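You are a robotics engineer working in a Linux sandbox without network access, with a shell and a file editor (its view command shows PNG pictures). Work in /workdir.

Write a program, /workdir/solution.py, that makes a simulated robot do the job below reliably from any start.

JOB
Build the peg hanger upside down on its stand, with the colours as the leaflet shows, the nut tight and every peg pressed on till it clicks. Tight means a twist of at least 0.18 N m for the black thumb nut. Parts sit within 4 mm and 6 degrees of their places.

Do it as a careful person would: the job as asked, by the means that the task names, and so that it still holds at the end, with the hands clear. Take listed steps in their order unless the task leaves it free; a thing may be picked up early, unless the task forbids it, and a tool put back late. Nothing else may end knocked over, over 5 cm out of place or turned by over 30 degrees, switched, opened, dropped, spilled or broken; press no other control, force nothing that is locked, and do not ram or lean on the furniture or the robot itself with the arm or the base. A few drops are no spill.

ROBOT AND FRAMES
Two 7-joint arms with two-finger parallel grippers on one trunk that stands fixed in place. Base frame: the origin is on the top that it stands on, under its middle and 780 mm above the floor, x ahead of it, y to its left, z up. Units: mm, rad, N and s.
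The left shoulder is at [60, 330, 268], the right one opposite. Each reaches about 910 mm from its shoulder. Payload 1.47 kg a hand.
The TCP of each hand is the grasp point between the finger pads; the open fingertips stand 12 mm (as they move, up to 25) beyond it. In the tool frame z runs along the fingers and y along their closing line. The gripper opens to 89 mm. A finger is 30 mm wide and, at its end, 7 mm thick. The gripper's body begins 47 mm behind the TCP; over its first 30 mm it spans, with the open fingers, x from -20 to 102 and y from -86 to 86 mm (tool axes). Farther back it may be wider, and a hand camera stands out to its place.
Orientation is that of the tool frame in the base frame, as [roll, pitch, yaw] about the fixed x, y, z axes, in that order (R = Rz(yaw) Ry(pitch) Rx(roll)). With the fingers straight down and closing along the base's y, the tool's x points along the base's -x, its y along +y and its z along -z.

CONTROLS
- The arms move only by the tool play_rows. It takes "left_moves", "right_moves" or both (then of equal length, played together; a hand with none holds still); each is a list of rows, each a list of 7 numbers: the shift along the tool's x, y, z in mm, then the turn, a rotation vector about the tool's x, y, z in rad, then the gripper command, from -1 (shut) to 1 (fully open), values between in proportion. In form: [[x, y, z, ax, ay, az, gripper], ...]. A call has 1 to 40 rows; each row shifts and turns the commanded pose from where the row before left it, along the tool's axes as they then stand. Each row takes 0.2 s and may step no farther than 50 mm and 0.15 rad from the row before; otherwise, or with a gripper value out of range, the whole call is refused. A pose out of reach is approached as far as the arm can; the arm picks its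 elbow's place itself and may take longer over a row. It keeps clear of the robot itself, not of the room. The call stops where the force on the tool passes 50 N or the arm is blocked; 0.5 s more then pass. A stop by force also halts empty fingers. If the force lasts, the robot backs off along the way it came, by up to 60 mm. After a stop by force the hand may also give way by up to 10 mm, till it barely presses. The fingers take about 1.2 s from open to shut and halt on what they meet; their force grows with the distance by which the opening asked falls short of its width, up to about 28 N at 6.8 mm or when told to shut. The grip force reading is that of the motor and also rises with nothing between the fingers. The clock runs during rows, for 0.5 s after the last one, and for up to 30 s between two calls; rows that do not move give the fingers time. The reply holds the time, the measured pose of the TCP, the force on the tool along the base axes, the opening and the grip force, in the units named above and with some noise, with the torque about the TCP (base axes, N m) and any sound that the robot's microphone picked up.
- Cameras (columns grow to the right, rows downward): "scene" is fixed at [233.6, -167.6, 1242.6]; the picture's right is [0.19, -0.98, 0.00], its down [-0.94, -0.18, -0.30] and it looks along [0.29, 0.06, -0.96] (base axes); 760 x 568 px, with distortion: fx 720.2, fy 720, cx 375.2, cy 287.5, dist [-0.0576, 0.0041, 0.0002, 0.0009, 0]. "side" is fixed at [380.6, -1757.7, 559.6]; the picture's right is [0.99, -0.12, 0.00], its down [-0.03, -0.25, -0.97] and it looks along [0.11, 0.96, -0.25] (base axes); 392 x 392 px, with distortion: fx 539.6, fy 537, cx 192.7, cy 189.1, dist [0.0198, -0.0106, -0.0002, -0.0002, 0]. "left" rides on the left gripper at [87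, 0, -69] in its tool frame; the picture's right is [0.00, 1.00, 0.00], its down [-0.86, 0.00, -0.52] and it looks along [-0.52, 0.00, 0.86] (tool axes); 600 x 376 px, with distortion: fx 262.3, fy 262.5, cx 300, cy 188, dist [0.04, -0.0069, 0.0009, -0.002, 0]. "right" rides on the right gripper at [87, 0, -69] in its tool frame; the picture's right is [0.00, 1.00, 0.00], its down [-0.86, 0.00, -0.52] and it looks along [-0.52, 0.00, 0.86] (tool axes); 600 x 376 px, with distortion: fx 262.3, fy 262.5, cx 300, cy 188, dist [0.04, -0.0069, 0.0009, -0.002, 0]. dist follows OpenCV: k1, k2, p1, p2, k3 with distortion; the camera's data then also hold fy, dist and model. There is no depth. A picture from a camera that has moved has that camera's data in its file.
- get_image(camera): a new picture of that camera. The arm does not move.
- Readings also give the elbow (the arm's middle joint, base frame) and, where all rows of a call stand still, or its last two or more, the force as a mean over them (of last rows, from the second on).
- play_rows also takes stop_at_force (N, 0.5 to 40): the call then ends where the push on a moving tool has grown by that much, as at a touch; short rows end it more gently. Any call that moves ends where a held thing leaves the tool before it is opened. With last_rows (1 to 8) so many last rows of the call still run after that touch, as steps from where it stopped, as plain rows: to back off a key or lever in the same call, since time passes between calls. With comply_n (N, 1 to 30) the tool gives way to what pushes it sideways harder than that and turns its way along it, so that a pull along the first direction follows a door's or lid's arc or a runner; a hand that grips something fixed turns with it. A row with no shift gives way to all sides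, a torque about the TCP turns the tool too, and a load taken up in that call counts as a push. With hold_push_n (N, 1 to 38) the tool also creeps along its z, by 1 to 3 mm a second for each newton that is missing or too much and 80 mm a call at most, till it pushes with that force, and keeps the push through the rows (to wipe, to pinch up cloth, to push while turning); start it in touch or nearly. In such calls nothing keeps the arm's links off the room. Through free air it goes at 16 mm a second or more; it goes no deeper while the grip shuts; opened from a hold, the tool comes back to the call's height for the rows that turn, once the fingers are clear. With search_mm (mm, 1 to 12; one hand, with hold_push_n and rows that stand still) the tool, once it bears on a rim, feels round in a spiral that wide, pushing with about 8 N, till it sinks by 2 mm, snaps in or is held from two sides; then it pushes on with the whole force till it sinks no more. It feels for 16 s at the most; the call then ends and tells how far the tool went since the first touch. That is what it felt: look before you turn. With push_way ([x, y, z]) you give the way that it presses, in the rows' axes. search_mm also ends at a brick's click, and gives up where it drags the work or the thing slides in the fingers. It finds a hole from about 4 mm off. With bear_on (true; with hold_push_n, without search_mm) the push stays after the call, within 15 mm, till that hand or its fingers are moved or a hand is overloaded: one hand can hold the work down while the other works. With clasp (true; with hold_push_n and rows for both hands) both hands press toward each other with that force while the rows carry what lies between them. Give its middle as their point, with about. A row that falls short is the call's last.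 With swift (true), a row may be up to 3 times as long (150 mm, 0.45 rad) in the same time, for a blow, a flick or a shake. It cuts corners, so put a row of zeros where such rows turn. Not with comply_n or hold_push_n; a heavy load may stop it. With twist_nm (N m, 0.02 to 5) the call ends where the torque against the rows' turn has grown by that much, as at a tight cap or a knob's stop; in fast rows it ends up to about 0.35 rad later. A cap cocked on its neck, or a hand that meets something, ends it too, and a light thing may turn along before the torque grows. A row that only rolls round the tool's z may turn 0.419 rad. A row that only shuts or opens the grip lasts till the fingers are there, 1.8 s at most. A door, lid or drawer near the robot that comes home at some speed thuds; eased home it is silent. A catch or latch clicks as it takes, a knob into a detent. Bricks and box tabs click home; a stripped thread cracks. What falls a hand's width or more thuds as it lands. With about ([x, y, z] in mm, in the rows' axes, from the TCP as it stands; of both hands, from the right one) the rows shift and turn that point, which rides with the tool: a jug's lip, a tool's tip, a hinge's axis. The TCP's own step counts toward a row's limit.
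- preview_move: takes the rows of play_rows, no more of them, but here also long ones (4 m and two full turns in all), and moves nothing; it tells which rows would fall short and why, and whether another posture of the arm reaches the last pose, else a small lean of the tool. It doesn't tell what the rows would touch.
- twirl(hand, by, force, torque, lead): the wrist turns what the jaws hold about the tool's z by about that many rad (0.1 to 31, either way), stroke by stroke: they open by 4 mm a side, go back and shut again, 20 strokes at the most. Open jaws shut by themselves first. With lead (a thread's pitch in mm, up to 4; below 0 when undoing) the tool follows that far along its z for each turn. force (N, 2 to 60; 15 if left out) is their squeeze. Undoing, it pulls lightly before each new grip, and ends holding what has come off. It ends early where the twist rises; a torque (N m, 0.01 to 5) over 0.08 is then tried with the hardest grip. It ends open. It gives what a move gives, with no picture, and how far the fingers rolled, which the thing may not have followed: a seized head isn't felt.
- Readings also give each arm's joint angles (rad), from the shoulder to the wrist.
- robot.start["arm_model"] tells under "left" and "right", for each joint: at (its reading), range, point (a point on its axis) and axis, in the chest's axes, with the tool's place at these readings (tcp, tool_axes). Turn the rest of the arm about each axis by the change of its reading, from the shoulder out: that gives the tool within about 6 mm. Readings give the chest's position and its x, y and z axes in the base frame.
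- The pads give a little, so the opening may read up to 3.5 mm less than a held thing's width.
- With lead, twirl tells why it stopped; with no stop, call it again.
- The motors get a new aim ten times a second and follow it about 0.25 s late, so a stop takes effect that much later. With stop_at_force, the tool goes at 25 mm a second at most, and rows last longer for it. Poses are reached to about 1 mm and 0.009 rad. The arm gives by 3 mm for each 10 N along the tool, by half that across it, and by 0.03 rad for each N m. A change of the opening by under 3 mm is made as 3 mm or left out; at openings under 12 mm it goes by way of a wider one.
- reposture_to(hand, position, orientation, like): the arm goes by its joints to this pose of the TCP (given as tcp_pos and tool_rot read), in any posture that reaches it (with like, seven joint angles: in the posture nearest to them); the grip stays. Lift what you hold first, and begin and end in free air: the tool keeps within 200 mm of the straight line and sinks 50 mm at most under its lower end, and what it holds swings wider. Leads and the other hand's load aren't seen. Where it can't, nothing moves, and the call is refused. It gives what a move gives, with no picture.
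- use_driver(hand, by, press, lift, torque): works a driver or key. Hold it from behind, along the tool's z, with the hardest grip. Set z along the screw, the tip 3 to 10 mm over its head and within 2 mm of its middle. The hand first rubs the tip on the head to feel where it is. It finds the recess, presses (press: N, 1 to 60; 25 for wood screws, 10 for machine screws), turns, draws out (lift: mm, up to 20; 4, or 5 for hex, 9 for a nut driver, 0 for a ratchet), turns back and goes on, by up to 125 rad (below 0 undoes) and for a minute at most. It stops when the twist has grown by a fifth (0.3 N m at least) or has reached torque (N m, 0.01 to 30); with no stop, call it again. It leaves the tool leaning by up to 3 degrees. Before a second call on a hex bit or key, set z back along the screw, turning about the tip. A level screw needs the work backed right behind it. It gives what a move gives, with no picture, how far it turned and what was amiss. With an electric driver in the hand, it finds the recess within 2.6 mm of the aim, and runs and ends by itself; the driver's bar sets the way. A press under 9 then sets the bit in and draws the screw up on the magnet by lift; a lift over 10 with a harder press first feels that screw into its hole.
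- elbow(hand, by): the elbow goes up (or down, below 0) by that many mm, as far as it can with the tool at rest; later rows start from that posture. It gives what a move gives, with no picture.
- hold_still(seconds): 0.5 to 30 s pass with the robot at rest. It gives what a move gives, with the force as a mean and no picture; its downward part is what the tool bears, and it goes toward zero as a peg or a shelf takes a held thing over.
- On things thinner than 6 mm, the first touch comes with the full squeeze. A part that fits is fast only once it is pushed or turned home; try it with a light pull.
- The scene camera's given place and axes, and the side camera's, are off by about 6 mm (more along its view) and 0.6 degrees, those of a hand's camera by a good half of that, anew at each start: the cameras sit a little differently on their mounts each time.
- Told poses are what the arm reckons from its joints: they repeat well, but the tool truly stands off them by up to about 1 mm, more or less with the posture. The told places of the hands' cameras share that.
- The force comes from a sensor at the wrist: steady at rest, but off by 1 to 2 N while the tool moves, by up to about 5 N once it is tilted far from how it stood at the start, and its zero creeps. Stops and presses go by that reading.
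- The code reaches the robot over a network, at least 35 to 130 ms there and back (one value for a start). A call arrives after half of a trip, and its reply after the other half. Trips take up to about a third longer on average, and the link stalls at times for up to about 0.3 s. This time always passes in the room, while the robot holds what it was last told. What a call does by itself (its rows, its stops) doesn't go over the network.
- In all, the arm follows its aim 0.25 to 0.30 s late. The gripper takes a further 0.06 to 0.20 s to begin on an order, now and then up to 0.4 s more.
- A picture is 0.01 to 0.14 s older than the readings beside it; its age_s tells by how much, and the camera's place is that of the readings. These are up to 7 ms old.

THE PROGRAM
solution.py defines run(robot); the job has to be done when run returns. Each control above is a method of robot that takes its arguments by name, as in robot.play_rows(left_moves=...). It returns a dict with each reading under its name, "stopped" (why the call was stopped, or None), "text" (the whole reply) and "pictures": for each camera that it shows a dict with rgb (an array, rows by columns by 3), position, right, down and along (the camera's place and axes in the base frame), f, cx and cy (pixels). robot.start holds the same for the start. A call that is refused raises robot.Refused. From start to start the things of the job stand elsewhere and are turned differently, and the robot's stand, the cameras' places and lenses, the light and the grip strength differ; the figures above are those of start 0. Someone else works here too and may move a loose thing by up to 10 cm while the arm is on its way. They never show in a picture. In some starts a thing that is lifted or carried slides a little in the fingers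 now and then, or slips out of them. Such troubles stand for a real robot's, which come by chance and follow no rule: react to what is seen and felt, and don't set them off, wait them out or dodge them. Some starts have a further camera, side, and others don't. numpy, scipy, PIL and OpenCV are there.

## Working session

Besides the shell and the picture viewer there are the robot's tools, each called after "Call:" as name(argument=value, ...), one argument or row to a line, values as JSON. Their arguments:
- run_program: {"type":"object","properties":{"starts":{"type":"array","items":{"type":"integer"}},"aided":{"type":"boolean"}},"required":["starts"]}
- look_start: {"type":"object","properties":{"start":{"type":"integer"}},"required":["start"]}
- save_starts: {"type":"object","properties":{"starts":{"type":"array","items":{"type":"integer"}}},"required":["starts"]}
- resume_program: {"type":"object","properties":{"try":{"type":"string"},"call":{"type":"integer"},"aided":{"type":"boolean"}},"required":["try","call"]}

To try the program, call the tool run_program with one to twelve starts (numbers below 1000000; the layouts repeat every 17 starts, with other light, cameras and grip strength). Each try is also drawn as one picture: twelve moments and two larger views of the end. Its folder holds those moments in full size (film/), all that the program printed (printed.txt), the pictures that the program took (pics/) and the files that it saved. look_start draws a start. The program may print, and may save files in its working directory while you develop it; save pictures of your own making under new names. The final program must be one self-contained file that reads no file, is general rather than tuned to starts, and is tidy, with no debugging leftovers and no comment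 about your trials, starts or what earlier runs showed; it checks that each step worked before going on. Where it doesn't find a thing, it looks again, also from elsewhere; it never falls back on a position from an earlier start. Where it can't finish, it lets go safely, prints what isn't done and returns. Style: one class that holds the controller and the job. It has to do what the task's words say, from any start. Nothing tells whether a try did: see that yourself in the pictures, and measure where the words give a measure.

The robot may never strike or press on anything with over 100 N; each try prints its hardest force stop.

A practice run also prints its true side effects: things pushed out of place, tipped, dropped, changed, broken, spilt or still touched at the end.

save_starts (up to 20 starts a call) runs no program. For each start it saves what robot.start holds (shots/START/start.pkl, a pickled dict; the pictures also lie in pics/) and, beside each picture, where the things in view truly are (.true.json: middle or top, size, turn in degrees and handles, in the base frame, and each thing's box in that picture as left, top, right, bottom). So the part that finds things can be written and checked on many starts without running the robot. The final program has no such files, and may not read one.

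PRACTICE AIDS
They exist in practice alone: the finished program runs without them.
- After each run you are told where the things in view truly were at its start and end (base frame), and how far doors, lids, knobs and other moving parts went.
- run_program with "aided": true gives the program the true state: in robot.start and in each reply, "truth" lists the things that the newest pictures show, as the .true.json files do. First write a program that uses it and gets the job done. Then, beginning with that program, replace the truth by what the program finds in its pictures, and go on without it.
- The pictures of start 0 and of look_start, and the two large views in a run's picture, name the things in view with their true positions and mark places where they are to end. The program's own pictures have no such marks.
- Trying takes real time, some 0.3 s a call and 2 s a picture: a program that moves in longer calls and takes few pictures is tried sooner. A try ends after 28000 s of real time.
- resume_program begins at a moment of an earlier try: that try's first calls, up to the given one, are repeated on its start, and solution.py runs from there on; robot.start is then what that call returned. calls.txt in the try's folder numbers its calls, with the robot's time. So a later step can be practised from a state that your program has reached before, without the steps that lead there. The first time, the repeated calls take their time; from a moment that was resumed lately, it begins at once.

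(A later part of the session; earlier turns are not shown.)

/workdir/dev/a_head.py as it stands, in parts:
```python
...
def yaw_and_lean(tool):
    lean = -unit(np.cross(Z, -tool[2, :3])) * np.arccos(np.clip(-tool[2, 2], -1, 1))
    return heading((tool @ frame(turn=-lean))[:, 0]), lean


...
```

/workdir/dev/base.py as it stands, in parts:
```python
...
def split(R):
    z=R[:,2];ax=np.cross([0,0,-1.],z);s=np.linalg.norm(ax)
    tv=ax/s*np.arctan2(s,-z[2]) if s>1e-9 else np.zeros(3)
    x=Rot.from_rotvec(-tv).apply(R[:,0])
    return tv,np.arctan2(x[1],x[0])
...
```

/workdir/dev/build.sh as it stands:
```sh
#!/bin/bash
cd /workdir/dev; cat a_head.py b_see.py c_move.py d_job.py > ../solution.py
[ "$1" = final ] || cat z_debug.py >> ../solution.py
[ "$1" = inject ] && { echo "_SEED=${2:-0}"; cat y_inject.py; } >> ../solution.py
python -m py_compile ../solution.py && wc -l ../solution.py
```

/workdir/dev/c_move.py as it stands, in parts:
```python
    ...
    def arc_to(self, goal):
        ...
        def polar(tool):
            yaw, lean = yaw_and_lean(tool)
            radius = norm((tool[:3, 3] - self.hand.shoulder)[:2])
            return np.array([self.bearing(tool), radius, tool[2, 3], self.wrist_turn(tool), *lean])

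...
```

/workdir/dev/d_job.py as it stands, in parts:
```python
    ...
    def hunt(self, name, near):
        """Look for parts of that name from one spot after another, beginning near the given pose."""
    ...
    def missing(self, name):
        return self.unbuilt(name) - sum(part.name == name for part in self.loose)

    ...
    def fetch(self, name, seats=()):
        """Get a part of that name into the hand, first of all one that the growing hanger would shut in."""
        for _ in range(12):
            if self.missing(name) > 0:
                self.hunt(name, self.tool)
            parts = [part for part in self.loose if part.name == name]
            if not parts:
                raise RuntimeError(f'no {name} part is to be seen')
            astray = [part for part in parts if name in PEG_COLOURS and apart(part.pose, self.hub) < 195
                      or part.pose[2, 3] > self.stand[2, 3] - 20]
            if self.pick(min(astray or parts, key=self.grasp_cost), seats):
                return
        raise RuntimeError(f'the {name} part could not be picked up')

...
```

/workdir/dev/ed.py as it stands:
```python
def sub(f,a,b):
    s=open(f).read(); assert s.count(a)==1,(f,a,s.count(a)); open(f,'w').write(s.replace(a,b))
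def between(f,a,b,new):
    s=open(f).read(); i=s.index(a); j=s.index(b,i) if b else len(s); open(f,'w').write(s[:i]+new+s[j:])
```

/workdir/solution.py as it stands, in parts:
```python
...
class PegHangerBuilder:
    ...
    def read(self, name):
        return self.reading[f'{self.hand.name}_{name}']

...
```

```bash
cd /workdir/dev; python mk.py 040_start1011 238; grep -n "slipped\|hunt\|put_aside\|slide_out" ../runs/040_start1000/trace.txt | head -20; python sm.py 040 | cut -c1-250 | head -40
```

```text
1816 ../solution.py
snapshots [51, 81, 108, 134, 159, 184, 208, 238]
resume at call 250
93:  > hunt arm T(422.0 -187.9 101.1 y57.4 p0 r-0) call 58
101:  < hunt -> None  pic 23 3.1s
863:  > hunt blue T(658.2 100.5 290.0 y-122.7 p-1 r3) call 456
870:  < hunt -> None  pic 94 3.1s
953:  > hunt blue T(627.4 -19.3 255.3 y-22.5 p10 r0) call 500
962:  < hunt -> None  pic 103 3.4s
984: > put_aside call 519
999: < put_aside -> None  pic 107 0.6s
1091: > put_aside call 572
1106: < put_aside -> None  pic 115 1.1s
== 040_start1000 The blue part slipped out of the fingers. / The blue part slipped out of the fingers. / The peg hanger is built. / calls 654 pics 128 time 1606.9 cpu 73
~ ~ ~ at stand [-0.32  0.87  0.79] | arm@55: PICKFAIL HUNT@58 L4 f5 | arm@91: L-0 | arm@116: g(c28,p34) L-0 | arm@142: EASE nohub L-1 | disc@169: L20 f20 | nut@195: nohub L5 f6 | straight@220: [3.3 0.4 0.1 0.5] -[0.3 0. ] [-0.2 0.3 0.1 0.6] -[ 0.2 -0
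== 040_start1001 The peg hanger is built. / calls 570 pics 107 time 1365.4 cpu 46
~ ~ ~ at stand [ 0.3  -0.38  0.84] PUT_ASIDE@66 L-0 | arm@78: L-0 | arm@106: L4 f5 EASE | arm@135: L-0 | arm@162: EASE nohub L-1 | disc@189: L-1 | nut@213: L-1 | straight@237: [ 0.2 -0.4 -0.2 -0.4] -[-0.9 0.3] T true h[] | tighten@237: twistTrue | re
== 040_start1002 The peg hanger is built. / calls 567 pics 108 time 1385.8 cpu 49
~ ~ ~ at stand [-0.11 -0.04  2.04] | arm@52: L4 f5 | arm@78: L-0 | arm@103: L-1 | arm@128: g(c34,p-10) L-1 | disc@153: L-1 | nut@177: L4 f5 | straight@202: [ 2. 0.1 0. -0.1] -[-0.7 0.2] [ 0.7 0.1 0. -0. ] -[-0.6 0.2] T true h[] | tighten@215: twistTr
== 040_start1003 The peg hanger is built. / calls 593 pics 112 time 1386.8 cpu 72
~ ~ ~ at stand [-2.09 -0.92  1.27] PUT_ASIDE@66 L-0 PUT_ASIDE@87 L-0 | arm@98: PICKFAIL L5 f4 | arm@131: L-0 | arm@158: g(c34,p-10) L-1 | arm@185: g(c34,p-10) L4 f5 | disc@212: L-1 | nut@237: PICKFAIL EASE PUT_ASIDE@253 L0 L-1 | straight@289: [ 0.6 -
== 040_start1004 The peg hanger is built. / calls 550 pics 106 time 1352.4 cpu 50
~ ~ ~ at stand [ 0.49 -1.24  1.53] | arm@53: L-1 | arm@80: L-0 | arm@106: L-0 | arm@132: g(c61,p-10) nohub L-0 | disc@158: L21 f21 | nut@183: L-1 | straight@208: [-0.2 1. 0.3 0.5] -[-0.6 -0.2] [-0.2 -0.2 0.3 0.5] -[-0.7 -0.2] T true h[] | tighten@221
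== 040_start1005 The peg hanger is built. / calls 557 pics 106 time 1318.2 cpu 48
~ ~ ~ at stand [-0.3  -0.86  0.73] | arm@52: L-1 | arm@78: L4 f5 | arm@104: g(c31,p-0) EASE L4 f4 | arm@131: nohub L4 f5 | disc@158: L-0 | nut@183: L5 f6 | straight@208: [ 0.8 2. 2. -0.7] -[-0.1 -0.1] [ 0.7 0.1 2. -0.6] -[-0.2 -0.1] [ 0.8 0. -0.1 -0.
== 040_start1006 The peg hanger is built. / calls 553 pics 105 time 1285.7 cpu 53
~ ~ ~ at stand [1.05 0.8  1.69] g(c90,p-0) PUT_ASIDE@64 L-0 | arm@75: L4 f5 | arm@102: L-0 | arm@127: L-0 | arm@152: EASE nohub L-0 | disc@179: g(c29,p-41) L-0 | nut@203: L-1 | straight@228: [0.6 0.1 0. 0. ] -[-0.2 0. ] T true h[] | tighten@228: twis
== 040_start1007 The peg hanger is built. / calls 586 pics 111 time 1408.5 cpu 55
~ ~ ~ at stand [1.19 0.34 0.92] PUT_ASIDE@62 L-0 | arm@74: L-1 | arm@100: L-0 | arm@125: L-1 | arm@150: EASE L4 f5 | disc@178: L21 f21 | nut@204: L-1 | straight@228: [-1.9 1.7 1.6 0.8] -[-1.1 -0.4] [-0. 2. 1.7 0.5] -[-0.7 0.1] [-0.1 0.1 1.6 0.6] -[-0
== 040_start1008 The peg hanger is built. / calls 524 pics 102 time 1269.7 cpu 41
~ ~ ~ at stand [ 0.3  -0.31  1.05] | arm@52: L-0 | arm@82: L-0 | arm@109: nohub L-1 | arm@134: EASE nohub L4 f4 | disc@162: L-1 | nut@186: L5 f6 | straight@212: [ 0.4 0.6 -0. -0.8] -[-0.3 -0.5] T true h[] | tighten@212: twistTrue | red@242: ~ L1 snap
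== 040_start1009 The peg hanger is built. / calls 587 pics 112 time 1459.3 cpu 56
~ ~ ~ at stand [-2.24  0.22  1.03] PUT_ASIDE@64 L-0 | arm@75: L4 f5 | arm@101: L-1 | arm@126: L4 f5 | arm@152: g(c39,p-20) L-0 | disc@178: PICKFAIL L20 f20 | nut@206: L5 f6 | straight@231: [ 2.7 3.8 1.3 -0.8] -[-0.4 -0.7] [ 2.8 -0.1 1.3 -0.8] -[-0.4 
== 040_start1010 The peg hanger is built. / calls 552 pics 105 time 1318.6 cpu 54
~ ~ ~ at stand [0.64 1.02 0.88] PUT_ASIDE@66 L-0 | arm@78: L4 f5 | arm@104: L-1 | arm@129: L-1 | arm@154: EASE nohub L4 f5 | disc@182: L-1 | nut@207: L-1 | straight@232: [-0. -0.7 -0.3 -0.1] -[-1.1 -0.8] T true h[] | tighten@232: twistTrue | red@262:
== 040_start1011 Stopped: the red part could not be picked up. / Not done: 1 x red not mounted, 4 x yellow not mounted, 4 x blue not mounted, arms not lined up. / calls 333 pics 91 time 910.6 cpu 90
~ ~ ~ at stand [1.41 0.02 1.14] | arm@51: L-0 | arm@81: L-1 | arm@108: L10 f9 | arm@134: L-1 | disc@159: L-0 | nut@184: nohub L-1 | straight@208: [0. 0.4 0.2 0.3] -[-0.6 0.2] T true h[] | tighten@208: twistTrue | red@238: NG g(c227,pt90) PICKFAIL NG 
```

Call:
resume_program(
  try="040_start1011",
  call=250,
)

```text
start 1011: the program ran to its end; ended at 1235 s after 368 calls; force stops 0; side effects: none; picture: runs/041_start1011/film.png
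truly, at the start (base frame, mm): grey hanger arm middle [242.0, -230.0, 19.0], turned -146.0 degrees; grey hanger arm middle [331.0, -377.0, 19.0], turned 123.0 degrees; grey hanger arm middle [411.0, -144.0, 19.0], turned -26.0 degrees; grey hanger arm middle [362.0, -255.0, 19.0], turned 45.0 degrees; green clamp disc middle [433.0, -328.0, 13.0], turned -90.0 degrees; black thumb nut middle [490.0, -210.0, 16.0], turned -79.0 degrees; yellow swivel peg middle [689.0, 32.0, 39.0], turned 45.0 degrees; yellow swivel peg middle [732.0, 74.0, 39.0], turned 45.0 degrees; yellow swivel peg middle [774.0, 117.0, 39.0], turned 45.0 degrees; yellow swivel peg middle [640.0, 82.0, 39.0], turned 45.0 degrees; blue swivel peg middle [682.0, 124.0, 39.0], turned 45.0 degrees; blue swivel peg middle [725.0, 166.0, 39.0], turned 44.0 degrees; blue swivel peg middle [590.0, 132.0, 39.0], turned 45.0 degrees; blue swivel peg middle [633.0, 174.0, 39.0], turned 45.0 degrees; red swivel peg middle [676.0, 216.0, 39.0], turned 45.0 degrees; leaflet middle [334.0, 100.0, 138.0], turned 48.0 degrees
truly, at the end (base frame, mm): grey hanger arm middle [490.0, -117.0, 99.0], turned -90.0 degrees; grey hanger arm middle [410.0, -36.0, 99.0], turned 179.0 degrees; grey hanger arm middle [494.0, 42.0, 99.0], turned 86.0 degrees; grey hanger arm middle [364.0, -258.0, 19.0], turned 44.0 degrees; green clamp disc middle [438.0, -336.0, 13.0], turned -89.0 degrees; black thumb nut middle [489.0, -211.0, 16.0], turned -79.0 degrees; yellow swivel peg middle [415.0, -36.0, 131.0], turned -2.0 degrees; yellow swivel peg middle [490.0, -112.0, 131.0], turned -90.0 degrees; yellow swivel peg middle [536.0, -16.0, 16.0], turned 134.0 degrees; yellow swivel peg middle [494.0, 37.0, 131.0], turned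 88.0 degrees; blue swivel peg middle [682.0, 123.0, 39.0], turned 45.0 degrees; blue swivel peg middle [725.0, 165.0, 39.0], turned 44.0 degrees; blue swivel peg middle [590.0, 131.0, 39.0], turned 45.0 degrees; blue swivel peg middle [633.0, 173.0, 39.0], turned 44.0 degrees; red swivel peg middle [490.0, -38.0, 154.0], turned 43.0 degrees; spray head middle [418.0, 593.0, 111.0], turned -73.0 degrees
Stopped: the yellow part could not be picked up.
Not done: 1 x yellow not mounted, 4 x blue not mounted, arm part not seen on its seat, disc part not seen on its seat, nut part not seen on its seat, arms not lined up.
calls 551 pics 81 time 1235.1 cpu 92
```

```bash
cd /workdir/dev; head -12 ../runs/041_start1011/trace.txt | cut -c1-200; grep -v "play_\|elbow\|travel" ../runs/041_start1011/trace.txt | cut -c1-200 | head -50; diff <(head -250 ../runs/040_start1011/calls.txt) <(head -250 ../runs/041_start1011/calls.txt) | head -10
```

```text
> mount red call 238
 > fetch red [8] call 238
  > pick redP(439.4 -352.3 7.1 y-6.5 t90.0)s0.91 [8] call 238
   = plan redP(439.4 -352.3 7.1 y-6.5 t90.0)s0.91 -> None  pic 0 0.3s
   = plan redP(439.4 -352.3 7.1 y-6.5 t90.0)s0.91 -> grasp(c227 o74 P(-20.5 1.9 30.0 y124.0 t90.0))  pic 0 0.2s
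     #239 play_ t547 r [409.9, -330.6, 150.6] F [0.8, 0.4, -0.3] w 74.0 j -1.8 1.5 2.0 2.8 -1.6 1.6 1.3 
     #240 play_ t549 r [393.1, -350.1, 150.5] F [0.5, -0.2, -0.3] w 74.0 j -1.7 1.3 2.1 2.9 -1.6 1.7 1.9 
     #241 elbow t550 r [393.2, -349.8, 150.2] F [0.4, -0.1, -0.5] w 74.0 j -2.6 0.6 2.8 2.9 -1.1 0.8 1.8 right hand out of reach, approached as far as the arm can: row 1
     #242 play_ t554 r [393.3, -349.7, 81.1] F [0.3, -0.1, -0.5] w 74.0 j -2.5 0.3 2.5 2.9 -1.5 0.6 2.1 
   = travel T(393.7 -349.9 81.4 y-44.0 p34 r0) -> True  pic 0 0.0s
   = examine red -> redP(395.9 -398.7 7.0 y126.7 t90.0)s0.78  pic 1 0.1s
  < pick -> False  pic 1 0.6s
> mount red call 238
 > fetch red [8] call 238
  > pick redP(439.4 -352.3 7.1 y-6.5 t90.0)s0.91 [8] call 238
   = plan redP(439.4 -352.3 7.1 y-6.5 t90.0)s0.91 -> None  pic 0 0.3s
   = plan redP(439.4 -352.3 7.1 y-6.5 t90.0)s0.91 -> grasp(c227 o74 P(-20.5 1.9 30.0 y124.0 t90.0))  pic 0 0.2s
   = examine red -> redP(395.9 -398.7 7.0 y126.7 t90.0)s0.78  pic 1 0.1s
  < pick -> False  pic 1 0.6s
  > pick redP(395.9 -398.7 7.0 y126.7 t90.0)s0.91 [8] call 243
   = plan redP(395.9 -398.7 7.0 y126.7 t90.0)s0.91 -> None  pic 1 0.2s
   = plan redP(395.9 -398.7 7.0 y126.7 t90.0)s0.91 -> grasp(c227 o74 P(-20.5 -1.9 30.0 y-124.0 t90.0))  pic 1 0.2s
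   = examine red -> redP(443.5 -363.2 5.5 y-59.5 t90.0)s0.63  pic 2 0.1s
  < pick -> False  pic 2 0.5s
  > pick redP(443.5 -363.2 5.5 y-59.5 t90.0)s0.91 [8] call 246
   = plan redP(443.5 -363.2 5.5 y-59.5 t90.0)s0.91 -> None  pic 2 0.2s
   = plan redP(443.5 -363.2 5.5 y-59.5 t90.0)s0.91 -> grasp(c253 o67 P(5.2 26.4 30.0 y140.0 t90.0))  pic 2 0.1s
   = examine red -> redP(442.7 -361.3 5.6 y-47.3 t90.0)s0.79  pic 3 0.1s
  < pick -> False  pic 3 0.5s
  > pick redP(442.7 -361.3 5.6 y-47.3 t90.0)s0.91 [8] call 250
   = plan redP(442.7 -361.3 5.6 y-47.3 t90.0)s0.91 -> None  pic 3 0.3s
   = plan redP(442.7 -361.3 5.6 y-47.3 t90.0)s0.91 -> grasp(c227 o74 P(-1.2 21.5 30.0 y146.0 t90.0))  pic 3 0.2s
   = examine red -> None  pic 4 0.0s
   = find red -> None  pic 4 0.5s
  < pick -> False  pic 4 1.0s
  > hunt red T(444.7 -407.6 80.3 y132.6 p34 r-0) call 254
   = find red -> None redP(397.9 -401.1 5.5 y134.2 t90.0)s0.72  pic 5 1.8s
   = find red -> None  pic 6 1.1s
   = find red -> None redP(397.0 -402.2 7.1 y142.0 t90.0)s0.71  pic 7 2.2s
  < hunt -> None  pic 7 5.2s
  > pick redP(397.0 -402.2 7.1 y142.0 t90.0)s0.71 [8] call 260
   = plan redP(397.0 -402.2 7.1 y142.0 t90.0)s0.71 -> None  pic 7 0.2s
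   = plan redP(397.0 -402.2 7.1 y142.0 t90.0)s0.71 -> grasp(c227 o74 P(-20.5 -1.9 30.0 y-124.0 t90.0))  pic 7 0.2s
   = examine red -> redP(443.4 -358.5 28.0 y120.8 t93.3)s0.84  pic 8 0.1s
   = examine red -> redP(398.3 -401.8 5.3 y135.0 t90.0)s0.74  pic 8 0.3s
  < pick -> False  pic 8 0.9s
  > pick redP(398.3 -401.8 5.3 y135.0 t90.0)s0.71 [8] call 263
   = plan redP(398.3 -401.8 5.3 y135.0 t90.0)s0.71 -> None  pic 8 0.2s
   = plan redP(398.3 -401.8 5.3 y135.0 t90.0)s0.71 -> grasp(c227 o74 P(-1.2 21.5 30.0 y146.0 t90.0))  pic 8 0.2s
   = examine red -> redP(443.0 -362.0 7.0 y135.8 t90.0)s0.71  pic 9 0.1s
  < pick -> False  pic 9 0.5s
  > pick redP(443.0 -362.0 7.0 y135.8 t90.0)s0.71 [8] call 266
   = plan redP(443.0 -362.0 7.0 y135.8 t90.0)s0.71 -> grasp(c38 o19 T(-25.7 -0.0 53.9 y180.0 p-44 r0))  pic 9 0.1s
   = examine red -> redP(398.4 -404.9 14.0 y-64.5 t97.8)s0.90  pic 10 0.1s
   = examine red -> redP(441.7 -360.5 6.1 y-45.0 t91.3)s0.79  pic 10 0.2s
  < pick -> False  pic 10 0.5s
  > pick redP(441.7 -360.5 6.1 y-45.0 t91.3)s0.71 [8] call 270
   = plan redP(441.7 -360.5 6.1 y-45.0 t91.3)s0.71 -> None  pic 10 0.2s
   = plan redP(441.7 -360.5 6.1 y-45.0 t91.3)s0.71 -> grasp(c226 o74 P(2.5 21.4 30.0 y30.5 t90.0))  pic 10 0.2s
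   = examine red -> redP(398.2 -402.0 5.5 y-45.3 t90.0)s0.89  pic 11 0.1s
   = examine red -> redP(399.7 -403.7 5.4 y-42.5 t90.0)s0.74  pic 11 0.3s
  < pick -> False  pic 11 0.9s
65,79c65,79
< 65 160.8 s preview_move
< 66 165.2 s play_rows
< 67 166.2 s elbow
< 68 166.3 s get_image
< 69 169.4 s play_rows
< 70 170.8 s play_rows
< 71 172.2 s play_rows
< 72 173.4 s play_rows
< 73 176.9 s play_rows
```

```bash
cd /workdir/dev; grep -v "play_\|elbow\|travel\|plan \|examine" ../runs/041_start1011/trace.txt | cut -c1-170 | sed -n 22,62p; echo ...; grep -v "play_\|elbow\|travel" ../runs/041_start1011/trace.txt | cut -c1-170 | tail -42
```

```text
  < pick -> False  pic 10 0.5s
  > pick redP(441.7 -360.5 6.1 y-45.0 t91.3)s0.71 [8] call 270
  < pick -> False  pic 11 0.9s
  > pick redP(399.7 -403.7 5.4 y-42.5 t90.0)s0.71 [8] call 273
   = find arm -> None  pic 13 0.0s
   = find disc -> None  pic 13 0.0s
   = find nut -> None  pic 13 0.0s
   = find red -> None  pic 13 1.0s
   = find yellow -> None yellowP(687.8 33.0 8.4 y42.0 t0.0)s1.02  yellowP(638.3 82.6 8.2 y46.3 t0.0)s0.97  yellowP(730.2 75.2 8.4 y42.6 t0.0)s0.96  yellowP(772.9 117.7 8.
   = find blue -> None blueP(723.3 167.3 8.4 y44.7 t0.0)s1.06  blueP(680.7 124.6 8.5 y46.8 t0.0)s1.00  blueP(589.1 132.3 8.4 y48.2 t0.0)s0.99  blueP(631.5 174.2 8.6 y48.0
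  < pick -> False  pic 13 2.0s
  > hunt red T(394.7 -356.3 81.2 y-43.4 p34 r0) call 282
   = find red -> None  pic 14 1.6s
   = find red -> None  pic 15 2.1s
   = find red -> None redP(626.8 -174.1 10.9 y-71.8 t94.8)s0.73  pic 16 2.2s
   = find red -> None  pic 17 0.9s
   = find red -> None redP(626.8 -174.1 10.9 y-71.8 t94.8)s0.73  pic 18 2.4s
   = find red -> None  pic 19 0.9s
   = find red -> None redP(626.8 -174.1 10.9 y-71.8 t94.8)s0.73  pic 20 2.4s
   = find red -> None  pic 21 1.0s
   = find red -> None  pic 22 2.3s
   = find red -> None  pic 23 2.0s
   = find red -> None redP(674.5 215.4 8.6 y36.4 t0.0)s1.01  pic 24 0.5s
  < hunt -> None  pic 24 18.8s
  > pick redP(674.5 215.4 8.6 y36.4 t0.0)s1.01 [8] call 306
   > park call 306
   < park -> None  pic 24 0.0s
   = grip_confirmed -> True fit(T(-1.3 0.1 61.6 y0.0 p3 r-0) 0.93 n25) pic 26 0.0s
  < pick -> True  pic 26 0.2s
 < fetch -> None  pic 26 33.0s
 > insert [8] call 317
  = measure_grip . -> True 0.70 n19 0.70 n19 slid [-0.6 -0.   0.3] now P(488.6 -36.5 203.3 y43.1 t0.2) pic 27 0.1s
  = measure_built nutP(488.7 -37.2 109.0 y43.0 t0.0)s0.90 -> False fit(P(488.8 -37.2 109.0 y43.0 t0.0) 0.10 n2) pic 27 0.0s
  = lower P(488.7 -37.2 124.0 y43.0 t0.0) -> 0.76  pic 27 0.0s
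 < insert -> seatP(488.7 -37.2 124.0 y43.0 t0.0)  pic 27 0.1s
 > press call 324
 < press -> True  pic 27 0.0s
 = release -> redP(489.2 -37.4 124.1 y42.7 t0.2)s1.01  pic 27 0.0s
 > inspect call 333
  = measure_hanger [. .] -> None fit(P(489.6 -37.0 89.0 y89.7 t0.0) 0.45 n400) fit(P(490.5 -37.5 89.0 y89.3 t0.0) 0.54 n476) pic 29 0.2s
  = sits armP(491.5 42.2 88.8 y87.9 t0.0)s1.04 -> True fit(P(491.5 42.2 88.8 y87.9 t0.0) 0.84 n194) pic 29 0.0s
...
    < park -> None  pic 77 0.0s
    = plan_slide yellowP(556.1 -36.6 15.9 y177.6 t90.0)s1.00 -> None  pic 77 0.2s
   < slide_out -> None  pic 77 0.4s
  < pick -> False  pic 77 2.4s
  > hunt yellow T(539.5 399.1 409.1 y8.3 p0 r0) call 536
   = find yellow -> None yellowP(556.1 -37.0 16.0 y158.8 t90.0)s1.02  pic 78 1.6s
   = find yellow -> None yellowP(556.1 -36.9 16.0 y-72.5 t90.0)s1.02  pic 79 0.1s
  < hunt -> None  pic 79 1.8s
  > pick yellowP(556.1 -36.9 16.0 y-72.5 t90.0)s1.02 [8] call 541
   = plan yellowP(556.1 -36.9 16.0 y-72.5 t90.0)s1.02 -> None  pic 79 0.4s
   = plan yellowP(556.1 -36.9 16.0 y-72.5 t90.0)s1.02 -> None  pic 79 0.4s
   > park call 541
   < park -> None  pic 79 0.0s
   = plan yellowP(556.1 -36.9 16.0 y-72.5 t90.0)s1.02 -> None  pic 79 0.5s
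   = plan yellowP(556.1 -36.9 16.0 y-72.5 t90.0)s1.02 -> None  pic 79 0.5s
   > slide_out yellowP(556.1 -36.9 16.0 y-72.5 t90.0)s1.02 call 542
    = plan_slide yellowP(556.1 -36.9 16.0 y-72.5 t90.0)s1.02 -> None  pic 79 0.2s
    > park call 542
    < park -> None  pic 79 0.0s
    = plan_slide yellowP(556.1 -36.9 16.0 y-72.5 t90.0)s1.02 -> None  pic 79 0.2s
   < slide_out -> None  pic 79 0.4s
  < pick -> False  pic 79 2.4s
  > hunt yellow T(540.7 400.0 408.6 y8.0 p0 r-0) call 543
   = find yellow -> None yellowP(555.6 -37.3 14.6 y-136.1 t90.0)s1.03  pic 80 1.4s
   = find yellow -> None yellowP(555.8 -36.9 15.9 y141.6 t90.0)s1.00  pic 81 0.1s
  < hunt -> None  pic 81 1.6s
  > pick yellowP(555.8 -36.9 15.9 y141.6 t90.0)s1.00 [8] call 548
   = plan yellowP(555.8 -36.9 15.9 y141.6 t90.0)s1.00 -> None  pic 81 0.4s
   = plan yellowP(555.8 -36.9 15.9 y141.6 t90.0)s1.00 -> None  pic 81 0.4s
   > park call 548
   < park -> None  pic 81 0.0s
   = plan yellowP(555.8 -36.9 15.9 y141.6 t90.0)s1.00 -> None  pic 81 0.5s
   = plan yellowP(555.8 -36.9 15.9 y141.6 t90.0)s1.00 -> None  pic 81 0.5s
   > slide_out yellowP(555.8 -36.9 15.9 y141.6 t90.0)s1.00 call 549
    = plan_slide yellowP(555.8 -36.9 15.9 y141.6 t90.0)s1.00 -> None  pic 81 0.2s
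    > park call 549
    < park -> None  pic 81 0.0s
    = plan_slide yellowP(555.8 -36.9 15.9 y141.6 t90.0)s1.00 -> None  pic 81 0.2s
   < slide_out -> None  pic 81 0.5s
  < pick -> False  pic 81 2.5s
> park call 550
< park -> None  pic 81 0.0s
```

```bash
cd /workdir/dev; python - <<'E'
from ed import *
sub('d_job.py','''        for _ in range(12):
            if self.missing(name) > 0:
                self.hunt(name, self.tool)''','''        for _ in range(18):
            if self.missing(name) > 0:
                self.hunt(name, self.tool)''')
E
./build.sh final; cd ..; awk 'length>120' solution.py; python - <<'E'
import ast,re,collections
src=open('/workdir/solution.py').read();t=ast.parse(src)
names=collections.Counter(re.findall(r'[A-Za-z_]\w*',src))
for n in ast.walk(t):
    if isinstance(n,(ast.FunctionDef,ast.ClassDef)) and names[n.name]<2: print('unused def',n.name)
    if isinstance(n,ast.Name) and isinstance(n.ctx,ast.Store) and names[n.id]<2: print('unused',n.id)
    if isinstance(n,ast.Attribute) and isinstance(n.ctx,ast.Store) and names[n.attr]<2: print('unused attr',n.attr)
    if isinstance(n,ast.alias) and names[(n.asname or n.name).split('.')[-1]]<2: print('unused import',n.name)
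for f in [n for n in ast.walk(t) if isinstance(n,ast.FunctionDef)]:
    loads={n.id for n in ast.walk(f) if isinstance(n,ast.Name) and isinstance(n.ctx,ast.Load)}
    for n in ast.walk(f):
        if isinstance(n,ast.Name) and isinstance(n.ctx,ast.Store) and n.id not in loads and n.id!='_': print(f.name,'unused local',n.id)
        if isinstance(n,ast.arg) and n.arg not in loads and n.arg!='self': print(f.name,'unused arg',n.arg)
print(len(src.splitlines()), re.findall(r'open\(|truth|pickle|start \d',src))
E
grep -n -B2 -A2 "^    # " solution.py | head -60
```

```text
1722 ../solution.py
unused def __init__
arc_to unused local yaw
polar unused local yaw
1722 []
394-
395-
396:    # Pictures
397-
398-    @staticmethod
--
579-        return fit
580-
581:    # Finding things
582-
583-    def fixed_blocks(self, but=None):
--
848-        return True
849-
850:    # Moving
851-
852-    def call(self, control, **arguments):
--
1101-        return best and self.view_from(best.tool)
1102-
1103:    # Planning
1104-
1105-    def obstacles(self, but=None):
--
1241-        return seats
1242-
1243:    # Handling parts
1244-
1245-    def find_and_confirm(self, name, views, near=None):
--
1553-        raise RuntimeError(f'the {name} part does not go onto its seat')
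1554-
1555:    # The job
1556-
1557-    def survey(self):
```

```bash
cd /workdir/dev; python - <<'E'
from ed import *
sub('c_move.py','''            yaw, lean = yaw_and_lean(tool)
            radius =''','''            _, lean = yaw_and_lean(tool)
            radius =''')
s=open('a_head.py').read();open('a_head.py','w').write(s.rstrip('\n')+'\n')
E
./build.sh; sed -n 388,398p ../solution.py
```

```text
1815 ../solution.py
    def clicked(self):
        return 'snap' in self.heard

    @property
    def board(self):
        return self.stand @ frame(-STAND_HEIGHT * Z)

    # Pictures

    @staticmethod
    def told_pose(picture):
```

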